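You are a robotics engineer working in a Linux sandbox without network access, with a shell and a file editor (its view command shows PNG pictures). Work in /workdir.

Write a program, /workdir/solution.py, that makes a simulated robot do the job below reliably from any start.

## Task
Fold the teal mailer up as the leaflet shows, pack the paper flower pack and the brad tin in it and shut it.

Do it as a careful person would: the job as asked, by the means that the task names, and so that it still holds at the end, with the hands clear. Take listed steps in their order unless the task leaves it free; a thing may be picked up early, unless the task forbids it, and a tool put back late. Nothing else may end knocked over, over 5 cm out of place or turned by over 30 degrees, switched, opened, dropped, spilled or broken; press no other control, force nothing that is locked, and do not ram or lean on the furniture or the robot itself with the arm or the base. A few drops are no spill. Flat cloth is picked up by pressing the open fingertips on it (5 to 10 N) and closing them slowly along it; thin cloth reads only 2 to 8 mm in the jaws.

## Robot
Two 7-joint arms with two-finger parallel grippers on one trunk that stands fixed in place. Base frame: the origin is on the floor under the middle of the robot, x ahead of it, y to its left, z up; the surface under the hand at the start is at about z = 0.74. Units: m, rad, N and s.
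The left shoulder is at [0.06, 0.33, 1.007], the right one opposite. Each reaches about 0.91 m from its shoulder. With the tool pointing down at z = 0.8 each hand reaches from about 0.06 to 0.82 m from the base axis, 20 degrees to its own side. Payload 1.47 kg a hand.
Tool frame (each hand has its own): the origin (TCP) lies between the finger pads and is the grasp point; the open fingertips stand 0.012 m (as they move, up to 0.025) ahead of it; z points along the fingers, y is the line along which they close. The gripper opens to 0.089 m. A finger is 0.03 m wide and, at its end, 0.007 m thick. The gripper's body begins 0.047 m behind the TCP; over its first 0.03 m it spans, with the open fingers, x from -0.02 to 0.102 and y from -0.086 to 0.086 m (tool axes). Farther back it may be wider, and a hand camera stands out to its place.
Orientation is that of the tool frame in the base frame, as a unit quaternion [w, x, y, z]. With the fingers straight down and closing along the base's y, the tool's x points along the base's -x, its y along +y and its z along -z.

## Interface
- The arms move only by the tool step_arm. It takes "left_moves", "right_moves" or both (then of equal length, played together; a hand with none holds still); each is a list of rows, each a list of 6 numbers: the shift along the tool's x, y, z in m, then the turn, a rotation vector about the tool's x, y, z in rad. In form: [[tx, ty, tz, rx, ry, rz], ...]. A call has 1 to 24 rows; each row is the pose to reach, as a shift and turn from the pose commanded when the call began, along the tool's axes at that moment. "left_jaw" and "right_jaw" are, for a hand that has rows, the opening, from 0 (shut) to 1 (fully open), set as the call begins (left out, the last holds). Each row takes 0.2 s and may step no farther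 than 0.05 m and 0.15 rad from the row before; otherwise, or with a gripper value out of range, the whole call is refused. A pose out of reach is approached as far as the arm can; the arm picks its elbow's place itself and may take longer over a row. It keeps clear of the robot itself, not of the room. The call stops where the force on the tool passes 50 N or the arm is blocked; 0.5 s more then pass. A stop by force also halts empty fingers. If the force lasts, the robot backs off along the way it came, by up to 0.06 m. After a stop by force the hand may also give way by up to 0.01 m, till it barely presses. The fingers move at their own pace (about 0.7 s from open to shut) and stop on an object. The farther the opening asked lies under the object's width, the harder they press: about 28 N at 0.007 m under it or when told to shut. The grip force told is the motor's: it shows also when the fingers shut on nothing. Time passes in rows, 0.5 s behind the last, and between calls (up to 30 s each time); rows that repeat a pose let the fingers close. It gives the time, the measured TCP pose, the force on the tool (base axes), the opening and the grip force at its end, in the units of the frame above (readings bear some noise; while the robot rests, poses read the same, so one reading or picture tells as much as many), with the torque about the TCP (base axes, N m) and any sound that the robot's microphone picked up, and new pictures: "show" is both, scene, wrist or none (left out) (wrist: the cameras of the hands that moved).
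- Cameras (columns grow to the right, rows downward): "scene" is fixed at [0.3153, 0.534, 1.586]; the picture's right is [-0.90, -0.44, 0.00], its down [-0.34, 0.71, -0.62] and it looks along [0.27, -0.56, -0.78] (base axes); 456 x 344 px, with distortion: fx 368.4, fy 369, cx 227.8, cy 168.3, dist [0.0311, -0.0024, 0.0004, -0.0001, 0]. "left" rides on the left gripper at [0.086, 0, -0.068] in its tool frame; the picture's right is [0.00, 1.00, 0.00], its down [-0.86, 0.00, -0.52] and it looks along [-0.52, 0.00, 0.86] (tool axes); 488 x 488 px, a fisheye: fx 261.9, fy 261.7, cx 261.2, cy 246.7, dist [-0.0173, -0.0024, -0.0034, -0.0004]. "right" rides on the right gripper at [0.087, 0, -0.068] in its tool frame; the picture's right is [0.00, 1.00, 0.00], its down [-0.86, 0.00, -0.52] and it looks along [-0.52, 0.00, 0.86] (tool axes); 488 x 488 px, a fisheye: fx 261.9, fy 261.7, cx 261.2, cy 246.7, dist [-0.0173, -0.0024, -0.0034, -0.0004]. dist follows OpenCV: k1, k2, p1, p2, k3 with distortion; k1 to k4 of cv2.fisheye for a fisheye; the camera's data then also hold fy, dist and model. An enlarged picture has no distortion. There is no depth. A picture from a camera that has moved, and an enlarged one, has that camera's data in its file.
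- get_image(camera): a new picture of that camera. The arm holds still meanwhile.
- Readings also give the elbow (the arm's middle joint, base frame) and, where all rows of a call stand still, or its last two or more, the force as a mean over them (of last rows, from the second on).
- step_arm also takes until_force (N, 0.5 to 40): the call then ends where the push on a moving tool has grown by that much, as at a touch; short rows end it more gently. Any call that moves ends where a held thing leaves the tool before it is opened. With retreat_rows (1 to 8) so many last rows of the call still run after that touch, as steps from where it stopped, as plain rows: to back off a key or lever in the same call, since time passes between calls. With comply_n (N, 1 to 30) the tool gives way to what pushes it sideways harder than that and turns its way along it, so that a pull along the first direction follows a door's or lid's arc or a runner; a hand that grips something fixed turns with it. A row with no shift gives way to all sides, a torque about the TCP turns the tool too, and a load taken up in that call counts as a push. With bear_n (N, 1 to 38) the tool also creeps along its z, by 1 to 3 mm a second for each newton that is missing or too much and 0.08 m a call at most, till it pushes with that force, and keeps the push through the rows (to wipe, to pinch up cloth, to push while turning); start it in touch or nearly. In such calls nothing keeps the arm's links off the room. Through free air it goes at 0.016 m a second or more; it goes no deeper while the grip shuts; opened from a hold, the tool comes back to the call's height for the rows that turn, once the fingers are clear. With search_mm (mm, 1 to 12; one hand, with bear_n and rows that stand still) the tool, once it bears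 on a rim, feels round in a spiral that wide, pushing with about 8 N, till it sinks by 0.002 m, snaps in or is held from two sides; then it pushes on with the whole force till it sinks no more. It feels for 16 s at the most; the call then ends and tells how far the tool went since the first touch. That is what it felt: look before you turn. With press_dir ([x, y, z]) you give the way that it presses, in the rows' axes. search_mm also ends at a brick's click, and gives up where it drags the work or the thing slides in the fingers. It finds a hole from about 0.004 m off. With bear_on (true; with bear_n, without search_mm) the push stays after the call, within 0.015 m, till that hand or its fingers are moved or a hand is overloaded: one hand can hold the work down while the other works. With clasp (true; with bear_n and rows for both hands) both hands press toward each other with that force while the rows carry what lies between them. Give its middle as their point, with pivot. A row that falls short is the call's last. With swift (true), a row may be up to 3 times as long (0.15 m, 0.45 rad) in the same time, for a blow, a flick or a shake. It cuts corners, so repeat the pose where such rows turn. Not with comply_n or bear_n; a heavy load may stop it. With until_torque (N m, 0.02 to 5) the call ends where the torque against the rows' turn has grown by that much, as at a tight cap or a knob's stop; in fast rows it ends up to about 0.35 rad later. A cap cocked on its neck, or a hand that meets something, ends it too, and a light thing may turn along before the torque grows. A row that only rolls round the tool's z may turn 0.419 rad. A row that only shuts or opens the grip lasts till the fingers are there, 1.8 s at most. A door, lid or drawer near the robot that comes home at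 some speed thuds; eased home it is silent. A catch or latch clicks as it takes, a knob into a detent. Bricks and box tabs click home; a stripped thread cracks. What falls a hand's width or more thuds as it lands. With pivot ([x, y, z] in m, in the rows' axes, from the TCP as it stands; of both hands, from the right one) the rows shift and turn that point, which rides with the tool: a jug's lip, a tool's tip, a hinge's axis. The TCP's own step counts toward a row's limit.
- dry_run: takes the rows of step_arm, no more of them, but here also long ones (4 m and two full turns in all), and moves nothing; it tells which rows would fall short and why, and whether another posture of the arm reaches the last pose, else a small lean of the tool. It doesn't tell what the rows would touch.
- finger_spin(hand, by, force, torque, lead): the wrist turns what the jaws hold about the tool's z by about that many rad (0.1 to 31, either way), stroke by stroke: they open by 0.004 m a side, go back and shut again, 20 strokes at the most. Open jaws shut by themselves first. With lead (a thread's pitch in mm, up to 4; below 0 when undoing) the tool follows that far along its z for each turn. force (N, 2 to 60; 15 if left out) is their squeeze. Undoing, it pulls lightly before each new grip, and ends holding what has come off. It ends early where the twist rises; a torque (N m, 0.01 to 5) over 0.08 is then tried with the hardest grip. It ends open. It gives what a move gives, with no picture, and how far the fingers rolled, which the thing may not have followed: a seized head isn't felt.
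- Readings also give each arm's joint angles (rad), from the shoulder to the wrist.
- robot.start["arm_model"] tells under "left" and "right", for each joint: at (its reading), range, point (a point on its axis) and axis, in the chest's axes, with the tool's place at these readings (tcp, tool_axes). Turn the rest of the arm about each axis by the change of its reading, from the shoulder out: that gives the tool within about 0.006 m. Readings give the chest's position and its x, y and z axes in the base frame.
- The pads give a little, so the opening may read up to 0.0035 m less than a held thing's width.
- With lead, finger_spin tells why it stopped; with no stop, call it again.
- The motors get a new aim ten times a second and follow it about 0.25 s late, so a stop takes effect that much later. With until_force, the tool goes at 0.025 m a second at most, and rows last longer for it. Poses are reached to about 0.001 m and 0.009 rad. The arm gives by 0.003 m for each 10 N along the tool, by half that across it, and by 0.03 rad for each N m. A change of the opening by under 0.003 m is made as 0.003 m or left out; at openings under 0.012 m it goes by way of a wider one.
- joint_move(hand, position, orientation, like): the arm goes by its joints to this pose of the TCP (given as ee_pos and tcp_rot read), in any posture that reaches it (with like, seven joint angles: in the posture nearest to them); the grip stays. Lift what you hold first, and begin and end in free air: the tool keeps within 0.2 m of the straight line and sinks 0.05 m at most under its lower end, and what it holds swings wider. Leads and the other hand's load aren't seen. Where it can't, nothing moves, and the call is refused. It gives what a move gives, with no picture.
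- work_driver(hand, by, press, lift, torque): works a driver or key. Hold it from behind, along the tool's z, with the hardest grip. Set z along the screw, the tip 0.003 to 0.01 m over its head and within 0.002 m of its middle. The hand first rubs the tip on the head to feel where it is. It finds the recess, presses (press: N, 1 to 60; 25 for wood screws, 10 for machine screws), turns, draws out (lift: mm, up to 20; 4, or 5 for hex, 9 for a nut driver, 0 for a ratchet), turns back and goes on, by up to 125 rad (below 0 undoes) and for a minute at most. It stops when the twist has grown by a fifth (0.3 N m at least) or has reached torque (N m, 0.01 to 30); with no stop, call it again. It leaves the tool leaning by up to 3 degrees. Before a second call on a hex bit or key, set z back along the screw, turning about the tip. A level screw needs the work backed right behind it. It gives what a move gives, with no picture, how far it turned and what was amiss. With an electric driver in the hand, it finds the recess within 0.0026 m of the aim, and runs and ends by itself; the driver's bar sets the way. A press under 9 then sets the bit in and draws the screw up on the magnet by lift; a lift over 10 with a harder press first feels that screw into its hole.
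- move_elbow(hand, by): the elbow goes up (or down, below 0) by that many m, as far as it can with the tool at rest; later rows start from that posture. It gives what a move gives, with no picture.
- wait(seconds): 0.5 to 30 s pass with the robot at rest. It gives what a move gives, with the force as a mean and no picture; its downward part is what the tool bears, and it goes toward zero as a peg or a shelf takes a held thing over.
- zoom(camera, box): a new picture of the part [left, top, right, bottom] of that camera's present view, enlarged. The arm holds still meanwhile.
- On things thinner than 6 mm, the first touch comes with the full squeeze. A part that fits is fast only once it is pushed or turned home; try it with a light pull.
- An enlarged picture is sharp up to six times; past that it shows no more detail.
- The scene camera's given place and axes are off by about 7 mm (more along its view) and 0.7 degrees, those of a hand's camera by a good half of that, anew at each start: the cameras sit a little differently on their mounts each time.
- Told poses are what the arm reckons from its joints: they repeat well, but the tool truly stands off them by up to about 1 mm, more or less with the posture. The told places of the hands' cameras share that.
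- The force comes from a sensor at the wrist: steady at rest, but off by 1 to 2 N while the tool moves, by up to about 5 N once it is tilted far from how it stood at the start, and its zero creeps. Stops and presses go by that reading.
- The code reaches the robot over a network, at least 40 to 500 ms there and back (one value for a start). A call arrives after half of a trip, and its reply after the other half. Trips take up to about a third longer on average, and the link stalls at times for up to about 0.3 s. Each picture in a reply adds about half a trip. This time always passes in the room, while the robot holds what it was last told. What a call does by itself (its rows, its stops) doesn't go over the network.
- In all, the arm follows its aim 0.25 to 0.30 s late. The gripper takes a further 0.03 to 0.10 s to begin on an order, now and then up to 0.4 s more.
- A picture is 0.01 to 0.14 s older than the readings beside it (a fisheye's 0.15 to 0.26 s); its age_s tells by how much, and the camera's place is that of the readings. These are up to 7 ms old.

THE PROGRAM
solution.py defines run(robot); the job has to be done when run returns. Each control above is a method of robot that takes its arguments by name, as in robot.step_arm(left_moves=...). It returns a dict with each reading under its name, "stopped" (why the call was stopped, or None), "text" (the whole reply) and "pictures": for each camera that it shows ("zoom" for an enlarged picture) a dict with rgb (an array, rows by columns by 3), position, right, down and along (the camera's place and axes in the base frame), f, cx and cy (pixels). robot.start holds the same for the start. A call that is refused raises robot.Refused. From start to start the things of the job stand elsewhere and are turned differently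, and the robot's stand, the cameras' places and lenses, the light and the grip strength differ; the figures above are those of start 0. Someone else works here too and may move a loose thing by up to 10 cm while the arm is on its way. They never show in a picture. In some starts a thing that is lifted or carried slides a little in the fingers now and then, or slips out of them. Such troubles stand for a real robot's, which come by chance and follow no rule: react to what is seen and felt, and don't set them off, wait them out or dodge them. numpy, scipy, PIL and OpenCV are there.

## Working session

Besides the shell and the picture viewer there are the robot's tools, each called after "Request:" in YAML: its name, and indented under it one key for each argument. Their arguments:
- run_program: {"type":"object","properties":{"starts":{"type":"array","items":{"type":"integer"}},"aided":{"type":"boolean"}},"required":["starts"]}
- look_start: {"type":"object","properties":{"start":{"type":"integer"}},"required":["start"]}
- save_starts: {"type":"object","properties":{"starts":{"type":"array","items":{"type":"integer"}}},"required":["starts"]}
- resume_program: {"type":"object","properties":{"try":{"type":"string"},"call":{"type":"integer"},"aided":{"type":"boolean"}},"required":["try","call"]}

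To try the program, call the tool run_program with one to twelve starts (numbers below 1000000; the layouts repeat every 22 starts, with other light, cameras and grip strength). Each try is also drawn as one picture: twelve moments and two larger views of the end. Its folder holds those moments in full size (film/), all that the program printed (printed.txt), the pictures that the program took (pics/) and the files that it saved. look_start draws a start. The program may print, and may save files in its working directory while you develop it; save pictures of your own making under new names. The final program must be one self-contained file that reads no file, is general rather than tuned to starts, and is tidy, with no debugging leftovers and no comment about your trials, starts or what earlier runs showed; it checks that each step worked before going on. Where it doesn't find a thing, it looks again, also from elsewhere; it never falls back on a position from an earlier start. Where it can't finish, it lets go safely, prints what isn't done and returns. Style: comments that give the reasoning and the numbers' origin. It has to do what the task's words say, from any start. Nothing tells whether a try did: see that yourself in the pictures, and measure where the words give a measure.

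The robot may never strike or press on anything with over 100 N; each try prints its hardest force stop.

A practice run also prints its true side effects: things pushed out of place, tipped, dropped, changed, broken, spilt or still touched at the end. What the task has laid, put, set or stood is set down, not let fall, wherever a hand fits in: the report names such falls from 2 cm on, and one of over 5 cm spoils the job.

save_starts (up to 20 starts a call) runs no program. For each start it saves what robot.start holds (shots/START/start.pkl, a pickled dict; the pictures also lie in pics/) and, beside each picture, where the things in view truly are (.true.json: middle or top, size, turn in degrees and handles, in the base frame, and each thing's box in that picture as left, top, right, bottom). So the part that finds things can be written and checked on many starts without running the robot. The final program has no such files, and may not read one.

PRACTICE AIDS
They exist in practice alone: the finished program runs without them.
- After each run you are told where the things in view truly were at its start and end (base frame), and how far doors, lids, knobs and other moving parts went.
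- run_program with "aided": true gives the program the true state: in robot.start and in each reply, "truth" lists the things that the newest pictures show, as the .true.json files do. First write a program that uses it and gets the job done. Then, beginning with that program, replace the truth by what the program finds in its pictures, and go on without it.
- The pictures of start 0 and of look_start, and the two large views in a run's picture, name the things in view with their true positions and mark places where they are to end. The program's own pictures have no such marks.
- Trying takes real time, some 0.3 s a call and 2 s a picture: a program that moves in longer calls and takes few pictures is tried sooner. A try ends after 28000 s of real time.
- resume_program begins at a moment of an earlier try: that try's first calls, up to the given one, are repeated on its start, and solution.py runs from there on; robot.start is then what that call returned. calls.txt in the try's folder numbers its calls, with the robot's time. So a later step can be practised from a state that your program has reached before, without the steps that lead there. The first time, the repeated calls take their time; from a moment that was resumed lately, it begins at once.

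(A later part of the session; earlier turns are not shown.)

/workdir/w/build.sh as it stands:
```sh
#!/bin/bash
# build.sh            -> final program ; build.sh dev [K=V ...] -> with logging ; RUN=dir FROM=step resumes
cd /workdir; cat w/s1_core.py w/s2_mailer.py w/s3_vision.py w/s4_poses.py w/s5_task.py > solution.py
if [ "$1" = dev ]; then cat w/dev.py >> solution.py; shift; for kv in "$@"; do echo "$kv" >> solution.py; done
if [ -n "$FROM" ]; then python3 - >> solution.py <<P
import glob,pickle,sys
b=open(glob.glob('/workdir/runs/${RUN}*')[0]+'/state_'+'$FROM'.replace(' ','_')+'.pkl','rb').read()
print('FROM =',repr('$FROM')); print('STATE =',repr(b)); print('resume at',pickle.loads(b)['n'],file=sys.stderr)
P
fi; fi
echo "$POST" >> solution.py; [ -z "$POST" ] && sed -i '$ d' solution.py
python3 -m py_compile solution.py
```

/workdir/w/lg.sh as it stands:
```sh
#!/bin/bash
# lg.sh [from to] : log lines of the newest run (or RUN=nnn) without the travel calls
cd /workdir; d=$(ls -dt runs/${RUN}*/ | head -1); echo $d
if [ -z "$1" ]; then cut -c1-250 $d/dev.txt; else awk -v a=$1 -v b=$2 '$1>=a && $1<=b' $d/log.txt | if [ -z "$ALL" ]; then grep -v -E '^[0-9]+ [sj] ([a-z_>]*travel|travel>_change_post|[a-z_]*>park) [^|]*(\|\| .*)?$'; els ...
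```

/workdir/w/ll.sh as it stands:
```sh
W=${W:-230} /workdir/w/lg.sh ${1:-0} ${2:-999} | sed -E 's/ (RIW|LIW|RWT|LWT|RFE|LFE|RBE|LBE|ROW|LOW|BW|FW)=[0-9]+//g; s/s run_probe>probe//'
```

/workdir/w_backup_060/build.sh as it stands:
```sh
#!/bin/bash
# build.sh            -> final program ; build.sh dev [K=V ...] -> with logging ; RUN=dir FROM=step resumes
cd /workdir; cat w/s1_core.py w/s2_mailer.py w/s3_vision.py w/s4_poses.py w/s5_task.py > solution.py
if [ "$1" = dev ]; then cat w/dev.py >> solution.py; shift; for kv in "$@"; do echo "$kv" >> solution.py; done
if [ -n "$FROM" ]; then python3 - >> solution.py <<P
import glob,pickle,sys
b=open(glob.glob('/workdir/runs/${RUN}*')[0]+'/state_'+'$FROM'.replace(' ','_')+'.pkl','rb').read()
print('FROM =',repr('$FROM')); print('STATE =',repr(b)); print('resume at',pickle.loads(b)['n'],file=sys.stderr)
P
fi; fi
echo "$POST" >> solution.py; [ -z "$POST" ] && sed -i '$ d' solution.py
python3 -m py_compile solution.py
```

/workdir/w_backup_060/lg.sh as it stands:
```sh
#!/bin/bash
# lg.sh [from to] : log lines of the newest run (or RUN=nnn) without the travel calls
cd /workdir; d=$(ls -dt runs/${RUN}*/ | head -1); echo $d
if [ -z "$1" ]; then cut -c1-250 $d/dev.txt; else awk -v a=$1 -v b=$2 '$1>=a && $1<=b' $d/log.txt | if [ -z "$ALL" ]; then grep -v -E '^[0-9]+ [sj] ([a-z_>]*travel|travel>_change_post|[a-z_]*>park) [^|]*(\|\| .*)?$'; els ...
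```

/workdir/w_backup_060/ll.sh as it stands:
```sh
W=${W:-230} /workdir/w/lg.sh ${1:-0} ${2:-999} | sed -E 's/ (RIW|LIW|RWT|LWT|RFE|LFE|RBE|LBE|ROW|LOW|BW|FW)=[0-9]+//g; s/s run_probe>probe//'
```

Request:
run_program:
  starts: [31,34,35,36,39,40,42]
  aided: true

```text
start 31: the program ran to its end; ended at 923 s after 506 calls; force stops 0; side effects: none; picture: runs/062_start31/film.png
truly, at the start (base frame, m): teal mailer middle [0.598, 0.081, 0.741], turned -57.0 degrees; paper flower pack middle [0.664, 0.335, 0.749], turned -37.0 degrees; teal mailer inside top [0.601, 0.083, 0.743], turned -57.0 degrees; brad tin middle [0.628, -0.219, 0.749], turned -178.0 degrees; teal mailer right front ear middle [0.587, -0.055, 0.741], turned to -0.0 degrees (shut 90.0, open 0.0); teal mailer left inner wall middle [0.497, 0.237, 0.741], turned to 0.0 degrees (shut 90.0, open 0.0); teal mailer left wall top middle [0.515, 0.209, 0.741], turned to 0.0 degrees (shut 90.0, open 0.0); teal mailer right inner wall middle [0.699, -0.076, 0.741], turned to 0.0 degrees (shut 90.0, open 0.0); teal mailer left outer wall middle [0.533, 0.181, 0.741], turned to -0.0 degrees (shut 90.0, open 0.0); teal mailer right wall top middle [0.681, -0.048, 0.741], turned to 0.0 degrees (shut 90.0, open 0.0); teal mailer right outer wall middle [0.662, -0.019, 0.741], turned to -0.0 degrees (shut 90.0, open 0.0); teal mailer left front ear middle [0.469, 0.127, 0.741], turned to -0.0 degrees (shut 90.0, open 0.0); teal mailer left back ear middle [0.608, 0.217, 0.741], turned to 0.0 degrees (shut 90.0, open 0.0); teal mailer front wall middle [0.527, 0.035, 0.741], turned to 0.0 degrees (shut 90.0, open 0.0); teal mailer left lid wing middle [0.684, 0.255, 0.741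], turned to 0.0 degrees (shut 90.0, open 0.0); teal mailer right back ear middle [0.726, 0.034, 0.741], turned to 0.0 degrees (shut 90.0, open 0.0)
truly, at the end (base frame, m): teal mailer right wall top middle [0.511, -0.087, 0.803], turned to 87.4 degrees (shut 90.0, open 0.0); teal mailer left wall top middle [0.509, 0.084, 0.803], turned to 89.3 degrees (shut 90.0, open 0.0); teal mailer right outer wall middle [0.511, -0.09, 0.772], turned to 89.5 degrees (shut 90.0, open 0.0); teal mailer right lid wing middle [0.511, -0.079, 0.779], turned to 88.9 degrees (shut 90.0, open 0.0); teal mailer left outer wall middle [0.509, 0.087, 0.772], turned to 89.5 degrees (shut 90.0, open 0.0); teal mailer left lid wing middle [0.509, 0.076, 0.779], turned to 88.9 degrees (shut 90.0, open 0.0); teal mailer right inner wall middle [0.511, -0.083, 0.773], turned to 91.9 degrees (shut 90.0, open 0.0); teal mailer left inner wall middle [0.509, 0.08, 0.773], turned to 90.0 degrees (shut 90.0, open 0.0); teal mailer lid middle [0.51, -0.001, 0.802], turned to 89.8 degrees (shut 90.0, open 0.0); teal mailer front wall middle [0.456, -0.002, 0.772], turned to 89.1 degrees (shut 90.0, open 0.0); teal mailer back wall middle [0.563, -0.001, 0.772], turned to 91.3 degrees (shut 90.0, open 0.0)
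truly, parts that move: teal mailer right front ear turns from 90 (shut) to 0 (open) degrees: -0 at the start, -0 to 172 on the way, 89.5 at the end; teal mailer left inner wall turns from 90 (shut) to 0 (open) degrees: 0 at the start, 0 to 109.4 on the way, 90 at the end; teal mailer left wall top turns from 90 (shut) to 0 (open) degrees: 0 at the start, 0 to 99.1 on the way, 89.3 at the end; teal mailer right inner wall turns from 90 (shut) to 0 (open) degrees: 0 at the start, 0 to 110.3 on the way, 91.9 at the end; teal mailer left outer wall turns from 90 (shut) to 0 (open) degrees: -0 at the start, -1.7 to 90.4 on the way, 89.5 at the end; teal mailer right wall top turns from 90 (shut) to 0 (open) degrees: 0 at the start, 0 to 98.9 on the way, 87.4 at the end; teal mailer right outer wall turns from 90 (shut) to 0 (open) degrees: -0 at the start, -0 to 90.4 on the way, 89.5 at the end; teal mailer left front ear turns from 90 (shut) to 0 (open) degrees: -0 at the start, -0 to 172 on the way, 89.5 at the end
[506] ALL DONE 506

start 34: the program ran to its end; ended at 1098 s after 522 calls; force stops 0; side effects: none; picture: runs/062_start34/film.png
truly, at the start (base frame, m): teal mailer middle [0.595, -0.079, 0.741], turned -94.0 degrees; paper flower pack middle [0.592, 0.265, 0.749], turned -92.0 degrees; teal mailer inside top [0.599, -0.08, 0.743], turned -94.0 degrees; brad tin middle [0.676, -0.352, 0.749], turned -164.0 degrees; teal mailer left inner wall middle [0.607, 0.106, 0.741], turned to 0.0 degrees (shut 90.0, open 0.0); teal mailer left wall top middle [0.605, 0.073, 0.741], turned to 0.0 degrees (shut 90.0, open 0.0); teal mailer left front ear middle [0.52, 0.034, 0.741], turned to -0.0 degrees (shut 90.0, open 0.0); teal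 mailer left outer wall middle [0.603, 0.039, 0.741], turned to -0.0 degrees (shut 90.0, open 0.0); teal mailer left back ear middle [0.685, 0.024, 0.741], turned to 0.0 degrees (shut 90.0, open 0.0); teal mailer front wall middle [0.512, -0.074, 0.741], turned to 0.0 degrees (shut 90.0, open 0.0); teal mailer left lid wing middle [0.768, 0.01, 0.741], turned to 0.0 degrees (shut 90.0, open 0.0); teal mailer back wall middle [0.679, -0.085, 0.741], turned to -0.0 degrees (shut 90.0, open 0.0); teal mailer lid middle [0.762, -0.09, 0.741], turned to -0.0 degrees (shut 90.0, open 0.0); teal mailer right front ear middle [0.506, -0.183, 0.741], turned to -0.0 degrees (shut 90.0, open 0.0)
truly, at the end (base frame, m): teal mailer right wall top middle [0.506, -0.089, 0.803], turned to 90.3 degrees (shut 90.0, open 0.0); teal mailer left wall top middle [0.503, 0.081, 0.803], turned to 88.1 degrees (shut 90.0, open 0.0); teal mailer right outer wall middle [0.506, -0.093, 0.772], turned to 89.5 degrees (shut 90.0, open 0.0); teal mailer right lid wing middle [0.507, -0.081, 0.779], turned to 88.9 degrees (shut 90.0, open 0.0); teal mailer right inner wall middle [0.506, -0.085, 0.772], turned to 89.0 degrees (shut 90.0, open 0.0); teal mailer left outer wall middle [0.503, 0.084, 0.772], turned to 89.5 degrees (shut 90.0, open 0.0); teal mailer left lid wing middle [0.504, 0.073, 0.779], turned to 89.0 degrees (shut 90.0, open 0.0); teal mailer left inner wall middle [0.503, 0.077, 0.773], turned to 91.2 degrees (shut 90.0, open 0.0); teal mailer lid middle [0.505, -0.004, 0.801], turned to 90.3 degrees (shut 90.0, open 0.0); teal mailer back wall middle [0.558, -0.003, 0.772], turned to 91.3 degrees (shut 90.0, open 0.0); teal mailer front wall middle [0.451, -0.005, 0.772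], turned to 89.1 degrees (shut 90.0, open 0.0)
truly, parts that move: teal mailer left inner wall turns from 90 (shut) to 0 (open) degrees: 0 at the start, 0 to 99.9 on the way, 91.2 at the end; teal mailer left wall top turns from 90 (shut) to 0 (open) degrees: 0 at the start, 0 to 99 on the way, 88.1 at the end; teal mailer left front ear turns from 90 (shut) to 0 (open) degrees: -0 at the start, -0 to 172 on the way, 89.5 at the end; teal mailer left outer wall turns from 90 (shut) to 0 (open) degrees: -0 at the start, -1.2 to 90.4 on the way, 89.5 at the end; teal mailer left back ear turns from 90 (shut) to 0 (open) degrees: 0 at the start, -0.2 to 172 on the way, 89.5 at the end; teal mailer front wall turns from 90 (shut) to 0 (open) degrees: 0 at the start, -0.1 to 93.7 on the way, 89.1 at the end; teal mailer left lid wing turns from 90 (shut) to 0 (open) degrees: 0 at the start, -0.5 to 91.3 on the way, 89 at the end; teal mailer back wall turns from 90 (shut) to 0 (open) degrees: -0 at the start, -1.2 to 136.4 on the way, 91.3 at the end
[522] ALL DONE 522

start 35: the program ran to its end; ended at 891 s after 510 calls; force stops 0; side effects: none; picture: runs/062_start35/film.png
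truly, at the start (base frame, m): teal mailer middle [0.536, -0.007, 0.741], turned -84.0 degrees; paper flower pack middle [0.558, 0.322, 0.749], turned 82.0 degrees; teal mailer inside top [0.54, -0.007, 0.743], turned -84.0 degrees; brad tin middle [0.56, -0.358, 0.749], turned 81.0 degrees; teal mailer left inner wall middle [0.516, 0.178, 0.741], turned to 0.0 degrees (shut 90.0, open 0.0); teal mailer left wall top middle [0.519, 0.145, 0.741], turned to 0.0 degrees (shut 90.0, open 0.0); teal mailer left front ear middle [0.442, 0.092, 0.741], turned to -0.0 degrees (shut 90.0, open 0.0); teal mailer left outer wall middle [0.523, 0.111, 0.741], turned to -0.0 degrees (shut 90.0, open 0.0); teal mailer left back ear middle [0.606, 0.11, 0.741], turned to 0.0 degrees (shut 90.0, open 0.0); teal mailer right front ear middle [0.465, -0.124, 0.741], turned to -0.0 degrees (shut 90.0, open 0.0); teal mailer right wall top middle [0.552, -0.159, 0.741], turned to 0.0 degrees (shut 90.0, open 0.0); teal mailer right inner wall middle [0.556, -0.192, 0.741], turned to 0.0 degrees (shut 90.0, open 0.0); teal mailer front wall middle [0.453, -0.016, 0.741], turned to 0.0 degrees (shut 90.0, open 0.0); teal mailer right outer wall middle [0.549, -0.125, 0.741], turned to -0.0 degrees (shut 90.0, open 0.0); teal mailer left lid wing middle [0.691, 0.11, 0.741], turned to 0.0 degrees (shut 90.0, open 0.0); teal mailer back wall middle [0.62, 0.002, 0.741], turned to -0.0 degrees (shut 90.0, open 0.0)
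truly, at the end (base frame, m): teal mailer right wall top middle [0.494, -0.086, 0.803], turned to 88.8 degrees (shut 90.0, open 0.0); teal mailer left wall top middle [0.491, 0.084, 0.802], turned to 91.6 degrees (shut 90.0, open 0.0); teal mailer right outer wall middle [0.494, -0.09, 0.772], turned to 89.5 degrees (shut 90.0, open 0.0); teal mailer right lid wing middle [0.494, -0.078, 0.779], turned to 88.9 degrees (shut 90.0, open 0.0); teal mailer left outer wall middle [0.49, 0.087, 0.772], turned to 89.6 degrees (shut 90.0, open 0.0); teal mailer left lid wing middle [0.491, 0.076, 0.779], turned to 88.9 degrees (shut 90.0, open 0.0); teal mailer right inner wall middle [0.494, -0.082, 0.773], turned to 90.5 degrees (shut 90.0, open 0.0); teal mailer left inner wall middle [0.491, 0.08, 0.772], turned to 87.7 degrees (shut 90.0, open 0.0); teal mailer lid middle [0.492, -0.001, 0.802], turned to 89.7 degrees (shut 90.0, open 0.0); teal mailer back wall middle [0.545, 0.0, 0.772], turned to 91.3 degrees (shut 90.0, open 0.0); teal mailer tuck flap middle [0.441, -0.002, 0.774], turned to 89.9 degrees (shut 90.0, open 0.0); teal mailer front wall middle [0.438, -0.002, 0.772], turned to 89.1 degrees (shut 90.0, open 0.0)
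truly, parts that move: teal mailer left inner wall turns from 90 (shut) to 0 (open) degrees: 0 at the start, 0 to 109.4 on the way, 87.7 at the end; teal mailer left wall top turns from 90 (shut) to 0 (open) degrees: 0 at the start, 0 to 99.4 on the way, 91.6 at the end; teal mailer left front ear turns from 90 (shut) to 0 (open) degrees: -0 at the start, -0.1 to 172 on the way, 89.5 at the end; teal mailer left outer wall turns from 90 (shut) to 0 (open) degrees: -0 at the start, -1.3 to 90.4 on the way, 89.6 at the end; teal mailer left back ear turns from 90 (shut) to 0 (open) degrees: 0 at the start, -0.4 to 172 on the way, 89.5 at the end; teal mailer right front ear turns from 90 (shut) to 0 (open) degrees: -0 at the start, -0 to 172 on the way, 89.5 at the end; teal mailer right wall top turns from 90 (shut) to 0 (open) degrees: 0 at the start, 0 to 99.2 on the way, 88.8 at the end; teal mailer right inner wall turns from 90 (shut) to 0 (open) degrees: 0 at the start, 0 to 109.6 on the way, 90.5 at the end
[510] ALL DONE 510

start 36: the program ran to its end; ended at 909 s after 496 calls; force stops 0; side effects: none; picture: runs/062_start36/film.png
truly, at the start (base frame, m): teal mailer middle [0.595, 0.042, 0.741], turned -96.0 degrees; paper flower pack middle [0.651, 0.362, 0.749], turned 169.0 degrees; teal mailer inside top [0.599, 0.041, 0.743], turned -96.0 degrees; brad tin middle [0.676, -0.166, 0.749], turned -83.0 degrees; teal mailer right front ear middle [0.501, -0.057, 0.741], turned to -0.0 degrees (shut 90.0, open 0.0); teal mailer right inner wall middle [0.574, -0.143, 0.741], turned to 0.0 degrees (shut 90.0, open 0.0); teal mailer right wall top middle [0.578, -0.11, 0.741], turned to 0.0 degrees (shut 90.0, open 0.0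); teal mailer left front ear middle [0.524, 0.159, 0.741], turned to -0.0 degrees (shut 90.0, open 0.0); teal mailer right outer wall middle [0.582, -0.077, 0.741], turned to -0.0 degrees (shut 90.0, open 0.0); teal mailer left inner wall middle [0.615, 0.227, 0.741], turned to 0.0 degrees (shut 90.0, open 0.0); teal mailer left wall top middle [0.611, 0.194, 0.741], turned to 0.0 degrees (shut 90.0, open 0.0); teal mailer left outer wall middle [0.608, 0.16, 0.741], turned to -0.0 degrees (shut 90.0, open 0.0); teal mailer front wall middle [0.511, 0.051, 0.741], turned to 0.0 degrees (shut 90.0, open 0.0); teal mailer right back ear middle [0.665, -0.075, 0.741], turned to 0.0 degrees (shut 90.0, open 0.0); teal mailer left back ear middle [0.689, 0.14, 0.741], turned to 0.0 degrees (shut 90.0, open 0.0); teal mailer back wall middle [0.678, 0.033, 0.741], turned to -0.0 degrees (shut 90.0, open 0.0)
truly, at the end (base frame, m): teal mailer right wall top middle [0.506, -0.087, 0.803], turned to 87.4 degrees (shut 90.0, open 0.0); teal mailer left wall top middle [0.505, 0.083, 0.803], turned to 88.0 degrees (shut 90.0, open 0.0); teal mailer right outer wall middle [0.506, -0.091, 0.772], turned to 89.5 degrees (shut 90.0, open 0.0); teal mailer right lid wing middle [0.506, -0.08, 0.78], turned to 88.9 degrees (shut 90.0, open 0.0); teal mailer left outer wall middle [0.505, 0.086, 0.772], turned to 89.5 degrees (shut 90.0, open 0.0); teal mailer left lid wing middle [0.505, 0.075, 0.78], turned to 88.9 degrees (shut 90.0, open 0.0); teal mailer right inner wall middle [0.506, -0.083, 0.773], turned to 91.9 degrees (shut 90.0, open 0.0); teal mailer left inner wall middle [0.505, 0.079, 0.773], turned to 91.4 degrees (shut 90.0, open 0.0); teal mailer lid middle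 [0.506, -0.002, 0.802], turned to 89.2 degrees (shut 90.0, open 0.0); teal mailer back wall middle [0.558, -0.002, 0.772], turned to 91.3 degrees (shut 90.0, open 0.0); teal mailer front wall middle [0.451, -0.002, 0.772], turned to 89.1 degrees (shut 90.0, open 0.0)
truly, parts that move: teal mailer right front ear turns from 90 (shut) to 0 (open) degrees: -0 at the start, -0 to 172 on the way, 89.5 at the end; teal mailer right inner wall turns from 90 (shut) to 0 (open) degrees: 0 at the start, 0 to 109.8 on the way, 91.9 at the end; teal mailer right wall top turns from 90 (shut) to 0 (open) degrees: 0 at the start, 0 to 98.4 on the way, 87.4 at the end; teal mailer left front ear turns from 90 (shut) to 0 (open) degrees: -0 at the start, -0 to 172 on the way, 89.5 at the end; teal mailer right outer wall turns from 90 (shut) to 0 (open) degrees: -0 at the start, -0 to 90.4 on the way, 89.5 at the end; teal mailer left inner wall turns from 90 (shut) to 0 (open) degrees: 0 at the start, 0 to 109.4 on the way, 91.4 at the end; teal mailer left wall top turns from 90 (shut) to 0 (open) degrees: 0 at the start, 0 to 98.4 on the way, 88 at the end; teal mailer left outer wall turns from 90 (shut) to 0 (open) degrees: -0 at the start, -1.4 to 90.4 on the way, 89.5 at the end
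[496] ALL DONE 496

start 39: the program ran to its end; ended at 1048 s after 541 calls; force stops 0; side effects: none; picture: runs/062_start39/film.png
truly, at the start (base frame, m): teal mailer middle [0.564, -0.209, 0.741], turned -72.0 degrees; paper flower pack middle [0.541, 0.163, 0.749], turned 57.0 degrees; teal mailer inside top [0.568, -0.208, 0.743], turned -72.0 degrees; brad tin middle [0.546, -0.395, 0.749], turned -18.0 degrees; teal mailer left inner wall middle [0.508, -0.032, 0.741], turned to 0.0 degrees (shut 90.0, open 0.0); teal mailer left wall top middle [0.518, -0.064, 0.741], turned to 0.0 degrees (shut 90.0, open 0.0); teal mailer left outer wall middle [0.528, -0.096, 0.741], turned to -0.0 degrees (shut 90.0, open 0.0); teal mailer right front ear middle [0.519, -0.338, 0.741], turned to -0.0 degrees (shut 90.0, open 0.0); teal mailer left front ear middle [0.453, -0.131, 0.741], turned to -0.0 degrees (shut 90.0, open 0.0); teal mailer left back ear middle [0.61, -0.081, 0.741], turned to 0.0 degrees (shut 90.0, open 0.0); teal mailer right wall top middle [0.611, -0.355, 0.741], turned to 0.0 degrees (shut 90.0, open 0.0); teal mailer right inner wall middle [0.621, -0.386, 0.741], turned to 0.0 degrees (shut 90.0, open 0.0); teal mailer right outer wall middle [0.601, -0.322, 0.741], turned to -0.0 degrees (shut 90.0, open 0.0); teal mailer front wall middle [0.485, -0.235, 0.741], turned to 0.0 degrees (shut 90.0, open 0.0); teal mailer left lid wing middle [0.693, -0.064, 0.741], turned to 0.0 degrees (shut 90.0, open 0.0); teal mailer right back ear middle [0.676, -0.287, 0.741], turned to 0.0 degrees (shut 90.0, open 0.0)
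truly, at the end (base frame, m): teal mailer right wall top middle [0.498, -0.087, 0.802], turned to 91.4 degrees (shut 90.0, open 0.0); teal mailer left wall top middle [0.493, 0.084, 0.802], turned to 91.8 degrees (shut 90.0, open 0.0); teal mailer right outer wall middle [0.498, -0.09, 0.772], turned to 89.5 degrees (shut 90.0, open 0.0); teal mailer right lid wing middle [0.498, -0.079, 0.78], turned to 88.9 degrees (shut 90.0, open 0.0); teal mailer left outer wall middle [0.493, 0.087, 0.772], turned to 89.6 degrees (shut 90.0, open 0.0); teal mailer left lid wing middle [0.493, 0.076, 0.78], turned to 88.9 degrees (shut 90.0, open 0.0); teal mailer right inner wall middle [0.498, -0.083, 0.772], turned to 87.9 degrees (shut 90.0, open 0.0); teal mailer left inner wall middle [0.493, 0.08, 0.772], turned to 87.5 degrees (shut 90.0, open 0.0); teal mailer lid middle [0.496, -0.002, 0.802], turned to 89.1 degrees (shut 90.0, open 0.0); teal mailer back wall middle [0.548, 0.0, 0.772], turned to 91.3 degrees (shut 90.0, open 0.0); teal mailer front wall middle [0.442, -0.003, 0.772], turned to 89.1 degrees (shut 90.0, open 0.0)
truly, parts that move: teal mailer left inner wall turns from 90 (shut) to 0 (open) degrees: 0 at the start, 0 to 110 on the way, 87.5 at the end; teal mailer left wall top turns from 90 (shut) to 0 (open) degrees: 0 at the start, 0 to 99.2 on the way, 91.8 at the end; teal mailer left outer wall turns from 90 (shut) to 0 (open) degrees: -0 at the start, -1.1 to 90.4 on the way, 89.6 at the end; teal mailer right front ear turns from 90 (shut) to 0 (open) degrees: -0 at the start, -0 to 172 on the way, 89.5 at the end; teal mailer left front ear turns from 90 (shut) to 0 (open) degrees: -0 at the start, -0.1 to 172 on the way, 89.5 at the end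; teal mailer left back ear turns from 90 (shut) to 0 (open) degrees: 0 at the start, -0.4 to 172 on the way, 89.5 at the end; teal mailer right wall top turns from 90 (shut) to 0 (open) degrees: 0 at the start, 0 to 99.2 on the way, 91.4 at the end; teal mailer right inner wall turns from 90 (shut) to 0 (open) degrees: 0 at the start, 0 to 109.4 on the way, 87.9 at the end
[541] ALL DONE 541

start 40: the program ran to its end; ended at 896 s after 494 calls; force stops 0; side effects: none; picture: runs/062_start40/film.png
truly, at the start (base frame, m): teal mailer middle [0.517, 0.052, 0.741], turned -97.0 degrees; paper flower pack middle [0.622, 0.33, 0.749], turned -96.0 degrees; teal mailer inside top [0.521, 0.052, 0.743], turned -97.0 degrees; brad tin middle [0.558, -0.286, 0.749], turned -112.0 degrees; teal mailer left inner wall middle [0.54, 0.237, 0.741], turned to 0.0 degrees (shut 90.0, open 0.0); teal mailer left front ear middle [0.449, 0.17, 0.741], turned to -0.0 degrees (shut 90.0, open 0.0); teal mailer left wall top middle [0.536, 0.204, 0.741], turned to 0.0 degrees (shut 90.0, open 0.0); teal mailer left outer wall middle [0.532, 0.17, 0.741], turned to -0.0 degrees (shut 90.0, open 0.0); teal mailer right inner wall middle [0.495, -0.133, 0.741], turned to 0.0 degrees (shut 90.0, open 0.0); teal mailer right wall top middle [0.499, -0.099, 0.741], turned to 0.0 degrees (shut 90.0, open 0.0); teal mailer right front ear middle [0.422, -0.045, 0.741], turned to -0.0 degrees (shut 90.0, open 0.0); teal mailer right outer wall middle [0.503, -0.066, 0.741], turned to -0.0 degrees (shut 90.0, open 0.0); teal mailer left back ear middle [0.612, 0.15, 0.741], turned to 0.0 degrees (shut 90.0, open 0.0); teal mailer front wall middle [0.434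, 0.062, 0.741], turned to 0.0 degrees (shut 90.0, open 0.0); teal mailer right back ear middle [0.586, -0.065, 0.741], turned to 0.0 degrees (shut 90.0, open 0.0); teal mailer right lid wing middle [0.671, -0.067, 0.741], turned to 0.0 degrees (shut 90.0, open 0.0)
truly, at the end (base frame, m): teal mailer right wall top middle [0.493, -0.088, 0.803], turned to 87.5 degrees (shut 90.0, open 0.0); teal mailer left wall top middle [0.492, 0.083, 0.803], turned to 89.0 degrees (shut 90.0, open 0.0); teal mailer right outer wall middle [0.493, -0.091, 0.772], turned to 89.5 degrees (shut 90.0, open 0.0); teal mailer right lid wing middle [0.493, -0.08, 0.779], turned to 89.0 degrees (shut 90.0, open 0.0); teal mailer left outer wall middle [0.492, 0.086, 0.772], turned to 89.5 degrees (shut 90.0, open 0.0); teal mailer right inner wall middle [0.493, -0.084, 0.773], turned to 91.8 degrees (shut 90.0, open 0.0); teal mailer left lid wing middle [0.493, 0.075, 0.779], turned to 89.0 degrees (shut 90.0, open 0.0); teal mailer left inner wall middle [0.492, 0.079, 0.773], turned to 90.3 degrees (shut 90.0, open 0.0); teal mailer lid middle [0.493, -0.002, 0.801], turned to 90.3 degrees (shut 90.0, open 0.0); teal mailer back wall middle [0.545, -0.002, 0.772], turned to 91.3 degrees (shut 90.0, open 0.0); teal mailer front wall middle [0.438, -0.003, 0.772], turned to 89.1 degrees (shut 90.0, open 0.0)
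truly, parts that move: teal mailer left inner wall turns from 90 (shut) to 0 (open) degrees: 0 at the start, 0 to 108.6 on the way, 90.3 at the end; teal mailer left front ear turns from 90 (shut) to 0 (open) degrees: -0 at the start, -0.1 to 172 on the way, 89.5 at the end; teal mailer left wall top turns from 90 (shut) to 0 (open) degrees: 0 at the start, 0 to 99 on the way, 89 at the end; teal mailer left outer wall turns from 90 (shut) to 0 (open) degrees: -0 at the start, -1.3 to 90.4 on the way, 89.5 at the end; teal mailer right inner wall turns from 90 (shut) to 0 (open) degrees: 0 at the start, 0 to 110.1 on the way, 91.8 at the end; teal mailer right wall top turns from 90 (shut) to 0 (open) degrees: 0 at the start, 0 to 98.8 on the way, 87.5 at the end; teal mailer right front ear turns from 90 (shut) to 0 (open) degrees: -0 at the start, -0 to 172 on the way, 89.5 at the end; teal mailer right outer wall turns from 90 (shut) to 0 (open) degrees: -0 at the start, -0 to 90.4 on the way, 89.5 at the end
[494] ALL DONE 494

start 42: the program ran to its end; ended at 972 s after 506 calls; force stops 0; side effects: none; picture: runs/062_start42/film.png
truly, at the start (base frame, m): teal mailer middle [0.488, -0.071, 0.741], turned -91.0 degrees; paper flower pack middle [0.5, 0.263, 0.749], turned 114.0 degrees; teal mailer inside top [0.492, -0.071, 0.743], turned -91.0 degrees; brad tin middle [0.573, -0.391, 0.749], turned -13.0 degrees; teal mailer left inner wall middle [0.492, 0.115, 0.741], turned to 0.0 degrees (shut 90.0, open 0.0); teal mailer left wall top middle [0.491, 0.082, 0.741], turned to 0.0 degrees (shut 90.0, open 0.0); teal mailer left outer wall middle [0.49, 0.048, 0.741], turned to -0.0 degrees (shut 90.0, open 0.0); teal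 mailer right inner wall middle [0.484, -0.257, 0.741], turned to 0.0 degrees (shut 90.0, open 0.0); teal mailer left back ear middle [0.573, 0.036, 0.741], turned to 0.0 degrees (shut 90.0, open 0.0); teal mailer right wall top middle [0.484, -0.224, 0.741], turned to 0.0 degrees (shut 90.0, open 0.0); teal mailer left front ear middle [0.407, 0.039, 0.741], turned to -0.0 degrees (shut 90.0, open 0.0); teal mailer right outer wall middle [0.485, -0.19, 0.741], turned to -0.0 degrees (shut 90.0, open 0.0); teal mailer right front ear middle [0.403, -0.178, 0.741], turned to -0.0 degrees (shut 90.0, open 0.0); teal mailer left lid wing middle [0.657, 0.025, 0.741], turned to 0.0 degrees (shut 90.0, open 0.0); teal mailer right back ear middle [0.568, -0.181, 0.741], turned to 0.0 degrees (shut 90.0, open 0.0); teal mailer back wall middle [0.572, -0.073, 0.741], turned to -0.0 degrees (shut 90.0, open 0.0)
truly, at the end (base frame, m): teal mailer right wall top middle [0.496, -0.086, 0.803], turned to 88.2 degrees (shut 90.0, open 0.0); teal mailer left wall top middle [0.494, 0.085, 0.803], turned to 88.2 degrees (shut 90.0, open 0.0); teal mailer right outer wall middle [0.496, -0.089, 0.772], turned to 89.5 degrees (shut 90.0, open 0.0); teal mailer left outer wall middle [0.493, 0.088, 0.772], turned to 89.5 degrees (shut 90.0, open 0.0); teal mailer right lid wing middle [0.496, -0.078, 0.779], turned to 88.9 degrees (shut 90.0, open 0.0); teal mailer left lid wing middle [0.494, 0.077, 0.779], turned to 88.9 degrees (shut 90.0, open 0.0); teal mailer right inner wall middle [0.495, -0.082, 0.773], turned to 91.2 degrees (shut 90.0, open 0.0); teal mailer left inner wall middle [0.494, 0.081, 0.773], turned to 91.1 degrees (shut 90.0, open 0.0); teal mailer lid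 middle [0.495, -0.001, 0.801], turned to 89.9 degrees (shut 90.0, open 0.0); teal mailer back wall middle [0.547, 0.0, 0.772], turned to 91.3 degrees (shut 90.0, open 0.0); teal mailer front wall middle [0.441, -0.001, 0.772], turned to 89.1 degrees (shut 90.0, open 0.0); mailer leaflet middle [0.883, -0.026, 0.873], turned -91.0 degrees
truly, parts that move: teal mailer left inner wall turns from 90 (shut) to 0 (open) degrees: 0 at the start, 0 to 109.6 on the way, 91.1 at the end; teal mailer left wall top turns from 90 (shut) to 0 (open) degrees: 0 at the start, 0 to 98.3 on the way, 88.2 at the end; teal mailer left outer wall turns from 90 (shut) to 0 (open) degrees: -0 at the start, -1 to 90.4 on the way, 89.5 at the end; teal mailer right inner wall turns from 90 (shut) to 0 (open) degrees: 0 at the start, 0 to 109.7 on the way, 91.2 at the end; teal mailer left back ear turns from 90 (shut) to 0 (open) degrees: 0 at the start, -0.2 to 172 on the way, 89.5 at the end; teal mailer right wall top turns from 90 (shut) to 0 (open) degrees: 0 at the start, 0 to 98.4 on the way, 88.2 at the end; teal mailer left front ear turns from 90 (shut) to 0 (open) degrees: -0 at the start, -0.2 to 172 on the way, 89.5 at the end; teal mailer right outer wall turns from 90 (shut) to 0 (open) degrees: -0 at the start, -0 to 90.4 on the way, 89.5 at the end
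[506] ALL DONE 506
```

```bash
cd /workdir; cp -r w w_backup_062; RUN=062_start34 w/lg.sh; for d in runs/062_*; do echo $d; grep -E 'wall BW|\] look.*FW' $d/dev.txt | cut -c1-170 | sed -n '1,2p;5,7p'; grep -v -E '^\[|^  ' $d/dev.txt; done
```

```text
runs/062_start34/
[17]   paper flower pack [588.3 263.6  88. ] [-3.7 -1.4  0. ]
[17]   brad tin [ 677.8 -355.5    0. ] [ 1.8 -3.5 -0. ]
[17] survey x=595(-0.2) y=-79(-1.9) yaw=-4(+0.4)
  edge 433.0 {'left': array([-0.2, -0.5, -0. , -0.1,  0.4, -0.4]), 'right': array([ 0.5,  0.6, -2.3,  0.4, -0. , -0. ])} [(array([588.3, 263.6,  88. ]), [0.592, 0.265], -92.0), (array([ 677.8, -355.5,    0. ]), [0.676, -0.352], -164.0)]
[17] == front wall up
[22]   paper flower pack [590. 262.  88.] [-2. -3.  0.]
[24]   paper flower pack [589.6 261.6  88. ] [-2.4 -3.4  0. ]
[39] look x=595(-0.0) y=-79(-1.7) yaw=-4(+0.4)
[64] look x=511(-1.1) y=-5(-1.1) yaw=-5(+0.6)
[70] look x=511(-1.0) y=-5(-1.2) yaw=-5(+0.6)
[94] look x=503(-1.3) y=0(-1.4) yaw=-1(+0.4)
[132] look x=454(-2.1) y=6(-1.6) yaw=0(+0.4) FW=60(+0.0?)
[132] == back wall up
[167] look x=510(-1.3) y=3(-0.9) yaw=1(+0.2) pitch=-0(+0.0?) FW=60(+0.0?) BW=59(+0.0?)
[167] == left ears in
[208] look x=508(-1.3) y=2(-1.4) yaw=0(+0.5) pitch=0(+0.0?) FW=60(+0.0?) BW=59(+0.0?) LFE=91(-0.5) LBE=94(+0.0)
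[208] == right ears in
[249] look x=509(-1.9) y=1(-1.0) yaw=-0(+0.3) pitch=0(+0.0?) FW=60(+0.0?) BW=56(+0.0?) RFE=91(-0.6) RBE=90(-1.2)
[249] == right side wall locked
[289] wall x=509(-1.0) y=-1(+1.0) yaw=0(+0.0) BW=87(+0.5)
[303] wall x=509(-1.0) y=-1(+1.0) yaw=0(+0.0) BW=87(+0.3)
[331] look x=509(-1.5) y=-1(-0.3) yaw=0(+0.4) pitch=0(+0.0?) FW=90(+0.0?) BW=88(+0.0?) ROW=90(-0.9) RWT=92(-1.7) RIW=88(+2.5)
[331] == left side wall locked
[378] look x=509(-1.9) y=-2(-0.8) yaw=0(+0.3) pitch=0(+0.0?) FW=90(+0.0?) BW=90(+0.0?) LOW=90(-0.0) LWT=88(+2.1) LIW=91(-1.3)
[378] == paper flower pack packed
[383]   paper flower pack [619.8 310.9  60. ] [-3.2 -2.1  0. ]
[385]   paper flower pack [619.5 311.1  60. ] [-3.5 -1.9  0. ]
[405] look x=509(-1.7) y=-2(-0.7) yaw=0(+0.4)
[410]   paper flower pack [510.   40.2   0. ] [-3.  -0.8  0. ]
[411] == brad tin packed
[416]   brad tin [ 675.7 -353.7    0. ] [-0.3 -1.7 -0. ]
[418]   brad tin [ 676.5 -353.4    0. ] [ 0.5 -1.4 -0. ]
[436] look x=509(-1.6) y=-2(-0.8) yaw=0(+0.4)
[441]   brad tin [507.1 -22.1   0. ] [-0.9 -1.1 -0. ]
[442] == flap creased
[467] look x=508(-1.1) y=-2(-0.9) yaw=1(+0.4) lid=3(+0.0?) flap=48(-0.8) LW=-0(-0.3) RW=0(+0.3)
[467] == flap tucked in
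[509] look x=508(-3.1) y=-4(-1.0) yaw=1(+0.3) lid=72(+0.0?) flap=107(+0.0?) LW=88(-0.5) RW=88(-0.5)
[509] == lid shut
[522] look x=505(-2.6) y=-4(-1.4) yaw=1(+0.3) lid=91(+0.0?) flap=90(+0.0?) LW=89(-1.0) RW=89(-0.9)
ALL DONE 522
runs/062_start31
[117] look x=452(-1.1) y=5(+0.1) yaw=0(+0.1) FW=59(+0.0?)
[152] look x=509(-1.0) y=1(+0.1) yaw=0(+0.2) pitch=0(+0.0?) FW=60(+0.0?) BW=58(+0.0?)
[316] look x=508(-0.7) y=1(-0.4) yaw=0(+0.3) pitch=0(+0.0?) FW=90(+0.0?) BW=87(+0.0?) ROW=90(-0.1) RWT=88(+1.8) RIW=91(-1.0)
[362] look x=509(-1.6) y=1(-0.6) yaw=0(+0.1) pitch=0(+0.0?) FW=90(+0.0?) BW=89(+0.0?) LOW=90(-1.0) LWT=89(+0.7) LIW=90(+0.1)
ALL DONE 506
runs/062_start34
[132] look x=454(-2.1) y=6(-1.6) yaw=0(+0.4) FW=60(+0.0?)
[167] look x=510(-1.3) y=3(-0.9) yaw=1(+0.2) pitch=-0(+0.0?) FW=60(+0.0?) BW=59(+0.0?)
[331] look x=509(-1.5) y=-1(-0.3) yaw=0(+0.4) pitch=0(+0.0?) FW=90(+0.0?) BW=88(+0.0?) ROW=90(-0.9) RWT=92(-1.7) RIW=88(+2.5)
[378] look x=509(-1.9) y=-2(-0.8) yaw=0(+0.3) pitch=0(+0.0?) FW=90(+0.0?) BW=90(+0.0?) LOW=90(-0.0) LWT=88(+2.1) LIW=91(-1.3)
ALL DONE 522
runs/062_start35
[120] look x=455(-1.5) y=4(+0.3) yaw=0(+0.1) FW=60(+0.0?)
[155] look x=495(-1.3) y=0(-0.2) yaw=0(-0.0) pitch=-0(+0.0?) FW=60(+0.0?) BW=58(+0.0?)
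[320] look x=495(-0.8) y=0(+0.1) yaw=0(+0.2) pitch=0(+0.0?) FW=90(+0.0?) BW=88(+0.0?) ROW=90(-0.4) RWT=90(+0.1) RIW=89(+0.7)
[366] look x=495(-1.6) y=1(-0.2) yaw=0(+0.2) pitch=-0(+0.0?) FW=90(+0.0?) BW=89(+0.0?) LOW=90(-0.3) LWT=92(-1.7) LIW=88(+2.5)
ALL DONE 510
runs/062_start36
[102] look x=452(-1.2) y=5(-0.0) yaw=0(-0.2) FW=60(+0.0?)
[137] look x=507(-1.5) y=1(-1.0) yaw=-0(-0.3) pitch=0(+0.0?) FW=60(+0.0?) BW=58(+0.0?)
[301] look x=508(-0.5) y=1(-0.8) yaw=0(-0.1) pitch=0(+0.0?) FW=89(+0.0?) BW=90(+0.0?) ROW=90(-1.0) RWT=87(+2.7) RIW=92(-2.0)
[347] look x=508(-0.9) y=-1(-0.5) yaw=0(-0.1) pitch=0(+0.0?) FW=90(+0.0?) BW=90(+0.0?) LOW=90(-1.4) LWT=88(+2.1) LIW=91(-1.3)
ALL DONE 496
runs/062_start39
[150] look x=454(-0.2) y=6(-1.2) yaw=0(+0.0) FW=60(+0.0?)
[185] look x=496(-0.6) y=2(-0.6) yaw=0(+0.0) pitch=-0(+0.0?) FW=60(+0.0?) BW=58(+0.0?)
[350] look x=495(+0.3) y=-1(+0.2) yaw=0(+0.5) pitch=-0(+0.0?) FW=89(+0.0?) BW=89(+0.0?) ROW=90(-2.3) RWT=93(+0.9) RIW=87(+6.6)
[396] look x=495(+0.0) y=0(-0.4) yaw=1(+0.4) pitch=0(+0.0?) FW=89(+0.0?) BW=90(+0.0?) LOW=90(+0.5) LWT=92(-2.0) LIW=87(+2.7)
ALL DONE 541
runs/062_start40
[106] look x=454(+0.7) y=6(+0.0) yaw=0(+0.1) FW=59(+0.0?)
[141] look x=496(-0.5) y=1(+0.3) yaw=0(+0.2) pitch=0(+0.0?) FW=60(+0.0?) BW=59(+0.0?)
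[304] look x=494(+0.0) y=0(+0.5) yaw=-0(+0.4) pitch=1(+0.0?) FW=90(+0.0?) BW=89(+0.0?) ROW=90(-1.2) RWT=88(+1.6) RIW=91(-0.8)
[350] look x=494(+0.3) y=0(-0.5) yaw=-0(+0.2) pitch=1(+0.0?) FW=89(+0.0?) BW=90(+0.0?) LOW=90(-0.0) LWT=89(+1.0) LIW=90(-0.2)
ALL DONE 494
runs/062_start42
[117] look x=455(-1.4) y=5(-0.6) yaw=0(+0.5) FW=60(+0.0?)
[152] look x=496(-0.7) y=1(+0.4) yaw=0(+0.5) pitch=0(+0.0?) FW=60(+0.0?) BW=59(+0.0?)
[316] look x=496(-0.8) y=0(+0.3) yaw=0(+0.5) pitch=0(+0.0?) FW=91(+0.0?) BW=90(+0.0?) ROW=90(-1.0) RWT=89(+0.7) RIW=90(+0.1)
[362] look x=497(-1.3) y=0(-0.2) yaw=0(+0.1) pitch=0(+0.0?) FW=90(+0.0?) BW=90(+0.0?) LOW=90(-0.4) LWT=88(+1.8) LIW=91(-1.0)
ALL DONE 506
```

View /workdir/runs/062_start34/film.png

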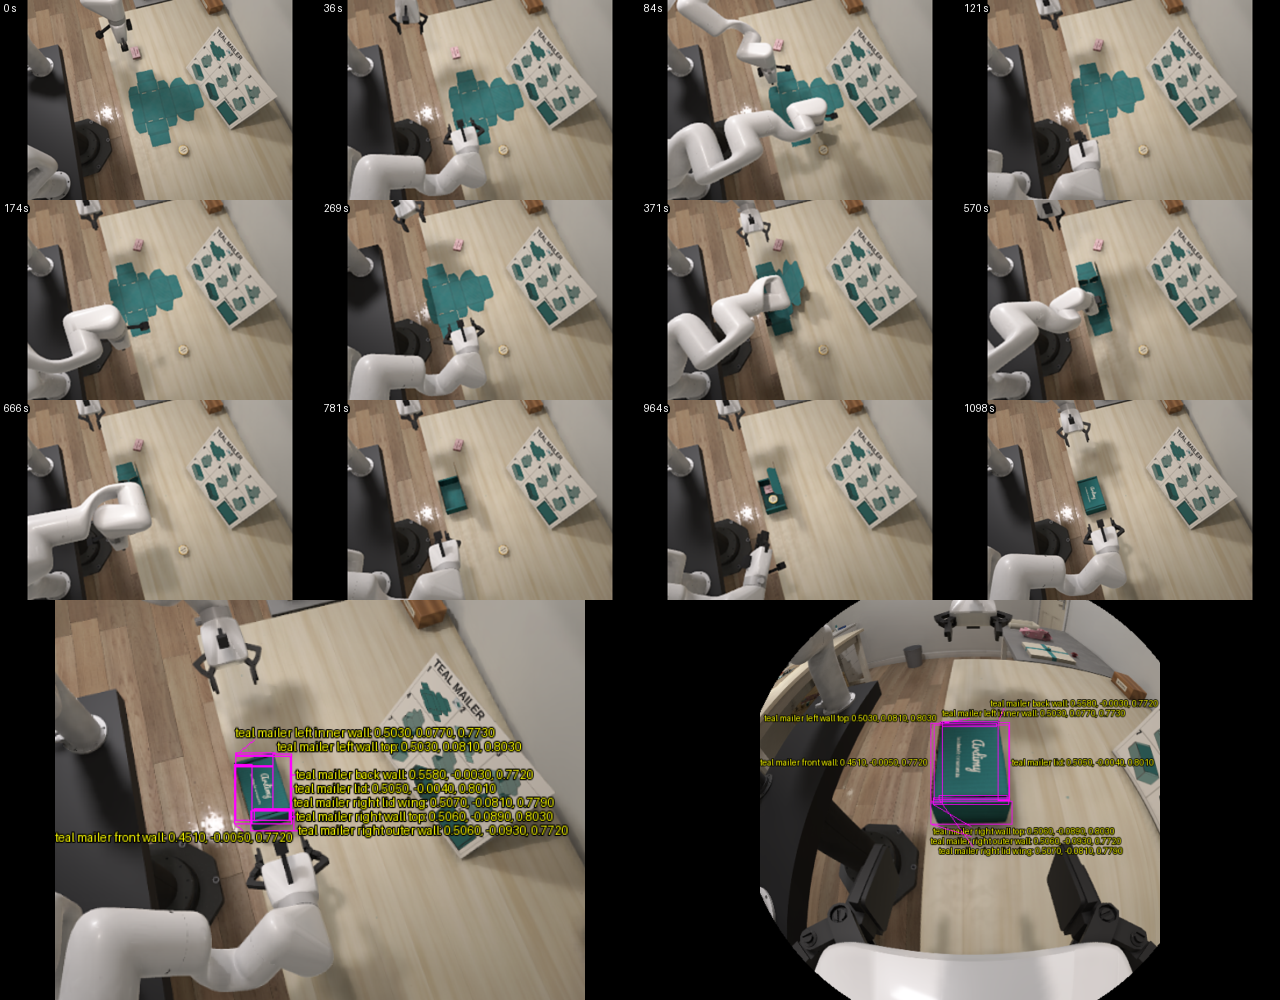

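```bash
cd /workdir; RUN=058_start37 w/lg.sh | grep -n -i -E 'tin|pack|miss|left|slip' | cut -c1-220; cat runs/058_start37/printed.txt | grep -v -E '^\[|^  ' | head; ls runs/058_start37
```

```text
2:[15]   paper flower pack [658.3 216.6 -36. ] [0.3 1.6 1. ]
3:[15]   brad tin [ 659.1 -466.7    0. ] [ 2.1 -5.7 -0. ]
5:  edge 434.0 {'left': array([-0.4, -1. , -9.2, -0.1, -0.2,  0.3]), 'right': array([ 0.3,  0.3,  2.9, -0.1,  0.1, -0.4])} [(array([658.3, 216.6, -36. ]), [0.658, 0.215], -37.0), (array([ 659.1, -466.7,    0. ]), [0.657,
7:[20]   paper flower pack [660.3 211.5 -36. ] [ 2.3 -3.5  1. ]
8:[22]   paper flower pack [659.  212.7 -38. ] [ 1.  -2.3 -1. ]
18:[176] == left ears in
26:[340] == left side wall locked
28:[386] == paper flower pack packed
29:[391]   paper flower pack [659.7 241.6  60. ] [-1.3 -1.4  0. ]
30:[393]   paper flower pack [659.5 241.4  60. ] [-1.5 -1.6  0. ]
32:[418]   paper flower pack [512.3  44.7   2. ] [-1.7  0.7  2. ]
33:[419] == brad tin packed
34:[424]   brad tin [ 657.8 -462.5    0. ] [ 0.8 -1.5 -0. ]
35:[426]   brad tin [ 657.4 -462.9    0. ] [ 0.4 -1.9 -0. ]
36:brad tin packed: stopped in row 9 (right hand): the held thing left the tool; the commanded pose is now the measured one
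38:[446]   brad tin [ 594.  -354.7    0. ] [ 0.  -1.7 -0. ]
39:[451]   brad tin [ 592.8 -353.3    0. ] [-1.2 -0.3 -0. ]
40:[453]   brad tin [ 594.9 -354.8    0. ] [ 0.9 -1.8 -0. ]
42:[475]   brad tin [509.4 -18.5   0. ] [ 0.4 -0.5 -0. ]
calls.txt
dev.txt
film
film.png
log.txt
look015.pkl
look037.pkl
look063.pkl
look073.pkl
look079.pkl
look103.pkl
look141.pkl
look176.pkl
look217.pkl
look258.pkl
look298.pkl
look312.pkl
look340.pkl
look386.pkl
look413.pkl
look441.pkl
look470.pkl
look501.pkl
look543.pkl
look556.pkl
pics
printed.txt
solution.py
state_back_wall_up.pkl
state_brad_tin_packed.pkl
state_flap_creased.pkl
state_flap_tucked_in.pkl
state_front_wall_up.pkl
state_left_ears_in.pkl
state_left_side_wall_locked.pkl
state_lid_shut.pkl
state_paper_flower_pack_packed.pkl
state_right_ears_in.pkl
state_right_side_wall_locked.pkl
thing020.pkl
thing022.pkl
thing391.pkl
thing393.pkl
thing418.pkl
thing424.pkl
thing426.pkl
thing446.pkl
thing451.pkl
thing453.pkl
thing475.pkl
```

```bash
cd /workdir; RUN=058_start37 w/ll.sh 424 448; cat runs/058_start37/printed.txt; head -c 1500 runs/058_start37/calls.txt
```

```text
runs/058_start37/
425 s pack>pick R[144.5 -464. 50.9] F[-0.4 -0.1 -0.9] g88.8 e0.7 || M(510,0,0,t0) lid=2
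427 s pack>pick R[144. -464.5 50.2] F[-0.4 0. -0.9] g88.8 e0.2 || M(510,0,0,t0) lid=2
428 s pack>pick R[144.3 -464.4 5.6] F[-0.4 -0.2 -0.8] g74.7 e0.4 || M(510,0,0,t0) lid=2
429 s pick>set_jaws R[144. -464.4 5.3] F[-0.5 -0.2 -1.] g48.3 e0.1 || M(510,0,0,t0) lid=2
430 s pack>carry_thing R[70.1 -344.7 15.7] F[-0.6 0.8 1.7] g41.6 e129.2 | stopped in row 9 (right hand): the held thing left the tool; the commanded pose is now the measured one || M(510,0,0,t0) 
431 s unpinch>set_jaws R[69.9 -345.1 15.6] F[-0.3 -0.2 -0.9] g55.7 e0.4 || M(510,0,0,t0)
432 s let_go>unpinch R[60. -337.2 84.6] F[-0.8 -0.3 -1.2] g55.7 e0.4 || M(510,0,0,t0)
[63] front wall up: the blank isn't at the table's edge
[430] brad tin packed: stopped in row 9 (right hand): the held thing left the tool; the commanded pose is now the measured one
[556] ALL DONE 556
1 3.6 s step_arm
2 5.9 s joint_move
3 10.2 s joint_move
4 13.6 s joint_move
5 16.6 s step_arm
6 16.7 s get_image
7 16.8 s get_image
8 18.8 s step_arm
9 20.0 s joint_move
10 21.3 s joint_move
11 22.6 s joint_move
12 23.9 s joint_move
13 25.5 s step_arm
14 25.5 s get_image
15 25.6 s get_image
16 28.1 s step_arm
17 29.4 s joint_move
18 30.8 s joint_move
19 33.8 s step_arm
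20 33.8 s get_image
21 35.3 s step_arm
22 35.4 s get_image
23 36.7 s step_arm
24 39.1 s step_arm
25 41.0 s step_arm
26 44.8 s step_arm
27 45.6 s step_arm
28 47.1 s step_arm
29 48.7 s step_arm
30 49.9 s step_arm
31 52.5 s step_arm
32 53.9 s joint_move
33 55.2 s joint_move
34 56.1 s joint_move
35 57.7 s step_arm
36 57.8 s get_image
37 57.9 s get_image
38 59.6 s step_arm
39 61.7 s joint_move
40 63.9 s joint_move
41 66.1 s joint_move
42 68.2 s joint_move
43 71.3 s step_arm
44 73.2 s step_arm
45 75.0 s step_arm
46 75.8 s step_arm
47 77.7 s step_arm
48 78.5 s step_arm
49 79.6 s step_arm
50 80.6 s step_arm
51 86.0 s step_arm
52 91.4 s step_arm
53 92.2 s step_arm
54 93.2 s step_arm
55 94.6 s step_arm
56 97.2 s step_arm
57 99.2 s joint_move
58 101.3 s joint_move
59 103.4 s joint_move
60 105.5 s joint_move
61 107.2 s step_arm
62 107.2 s get_image
63 107.3 s get_image
64 108.6 s step_arm
65 110.0 s step_arm
66 111.0 s step_arm
67 112.4 s step_arm
68 114.0 s step_arm
69 114.9 s joint_move
70 115.8 s joint_move
71 117.4 s step_arm
72 117.4 s get_image
73 117.5 s get_image
74 119.3 s step_arm
75 120.2 s joint_move
76 121.1 s
```

```bash
cd /workdir; w/build.sh; tail -12 solution.py; grep -c '' solution.py; grep -n -E 'truth|CHEAT|pickle|open\(' solution.py
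```

```text
        self.move({"right": [lid.press("right", lean) for lean in sweep(lid.lean, 90, 6)]
                   + [shift(z=-3) @ lid.press("right", 90)]}, step=3)
        self.lift_off("right", 60)
        self.shape.update({"lid": 180 - self.shape["back wall"], "flap": 90})


def run(robot):
    job = Job(robot)
    try:
        job.run()
    except (Failure, Miss) as trouble:
        job.give_up(trouble)
1582
```

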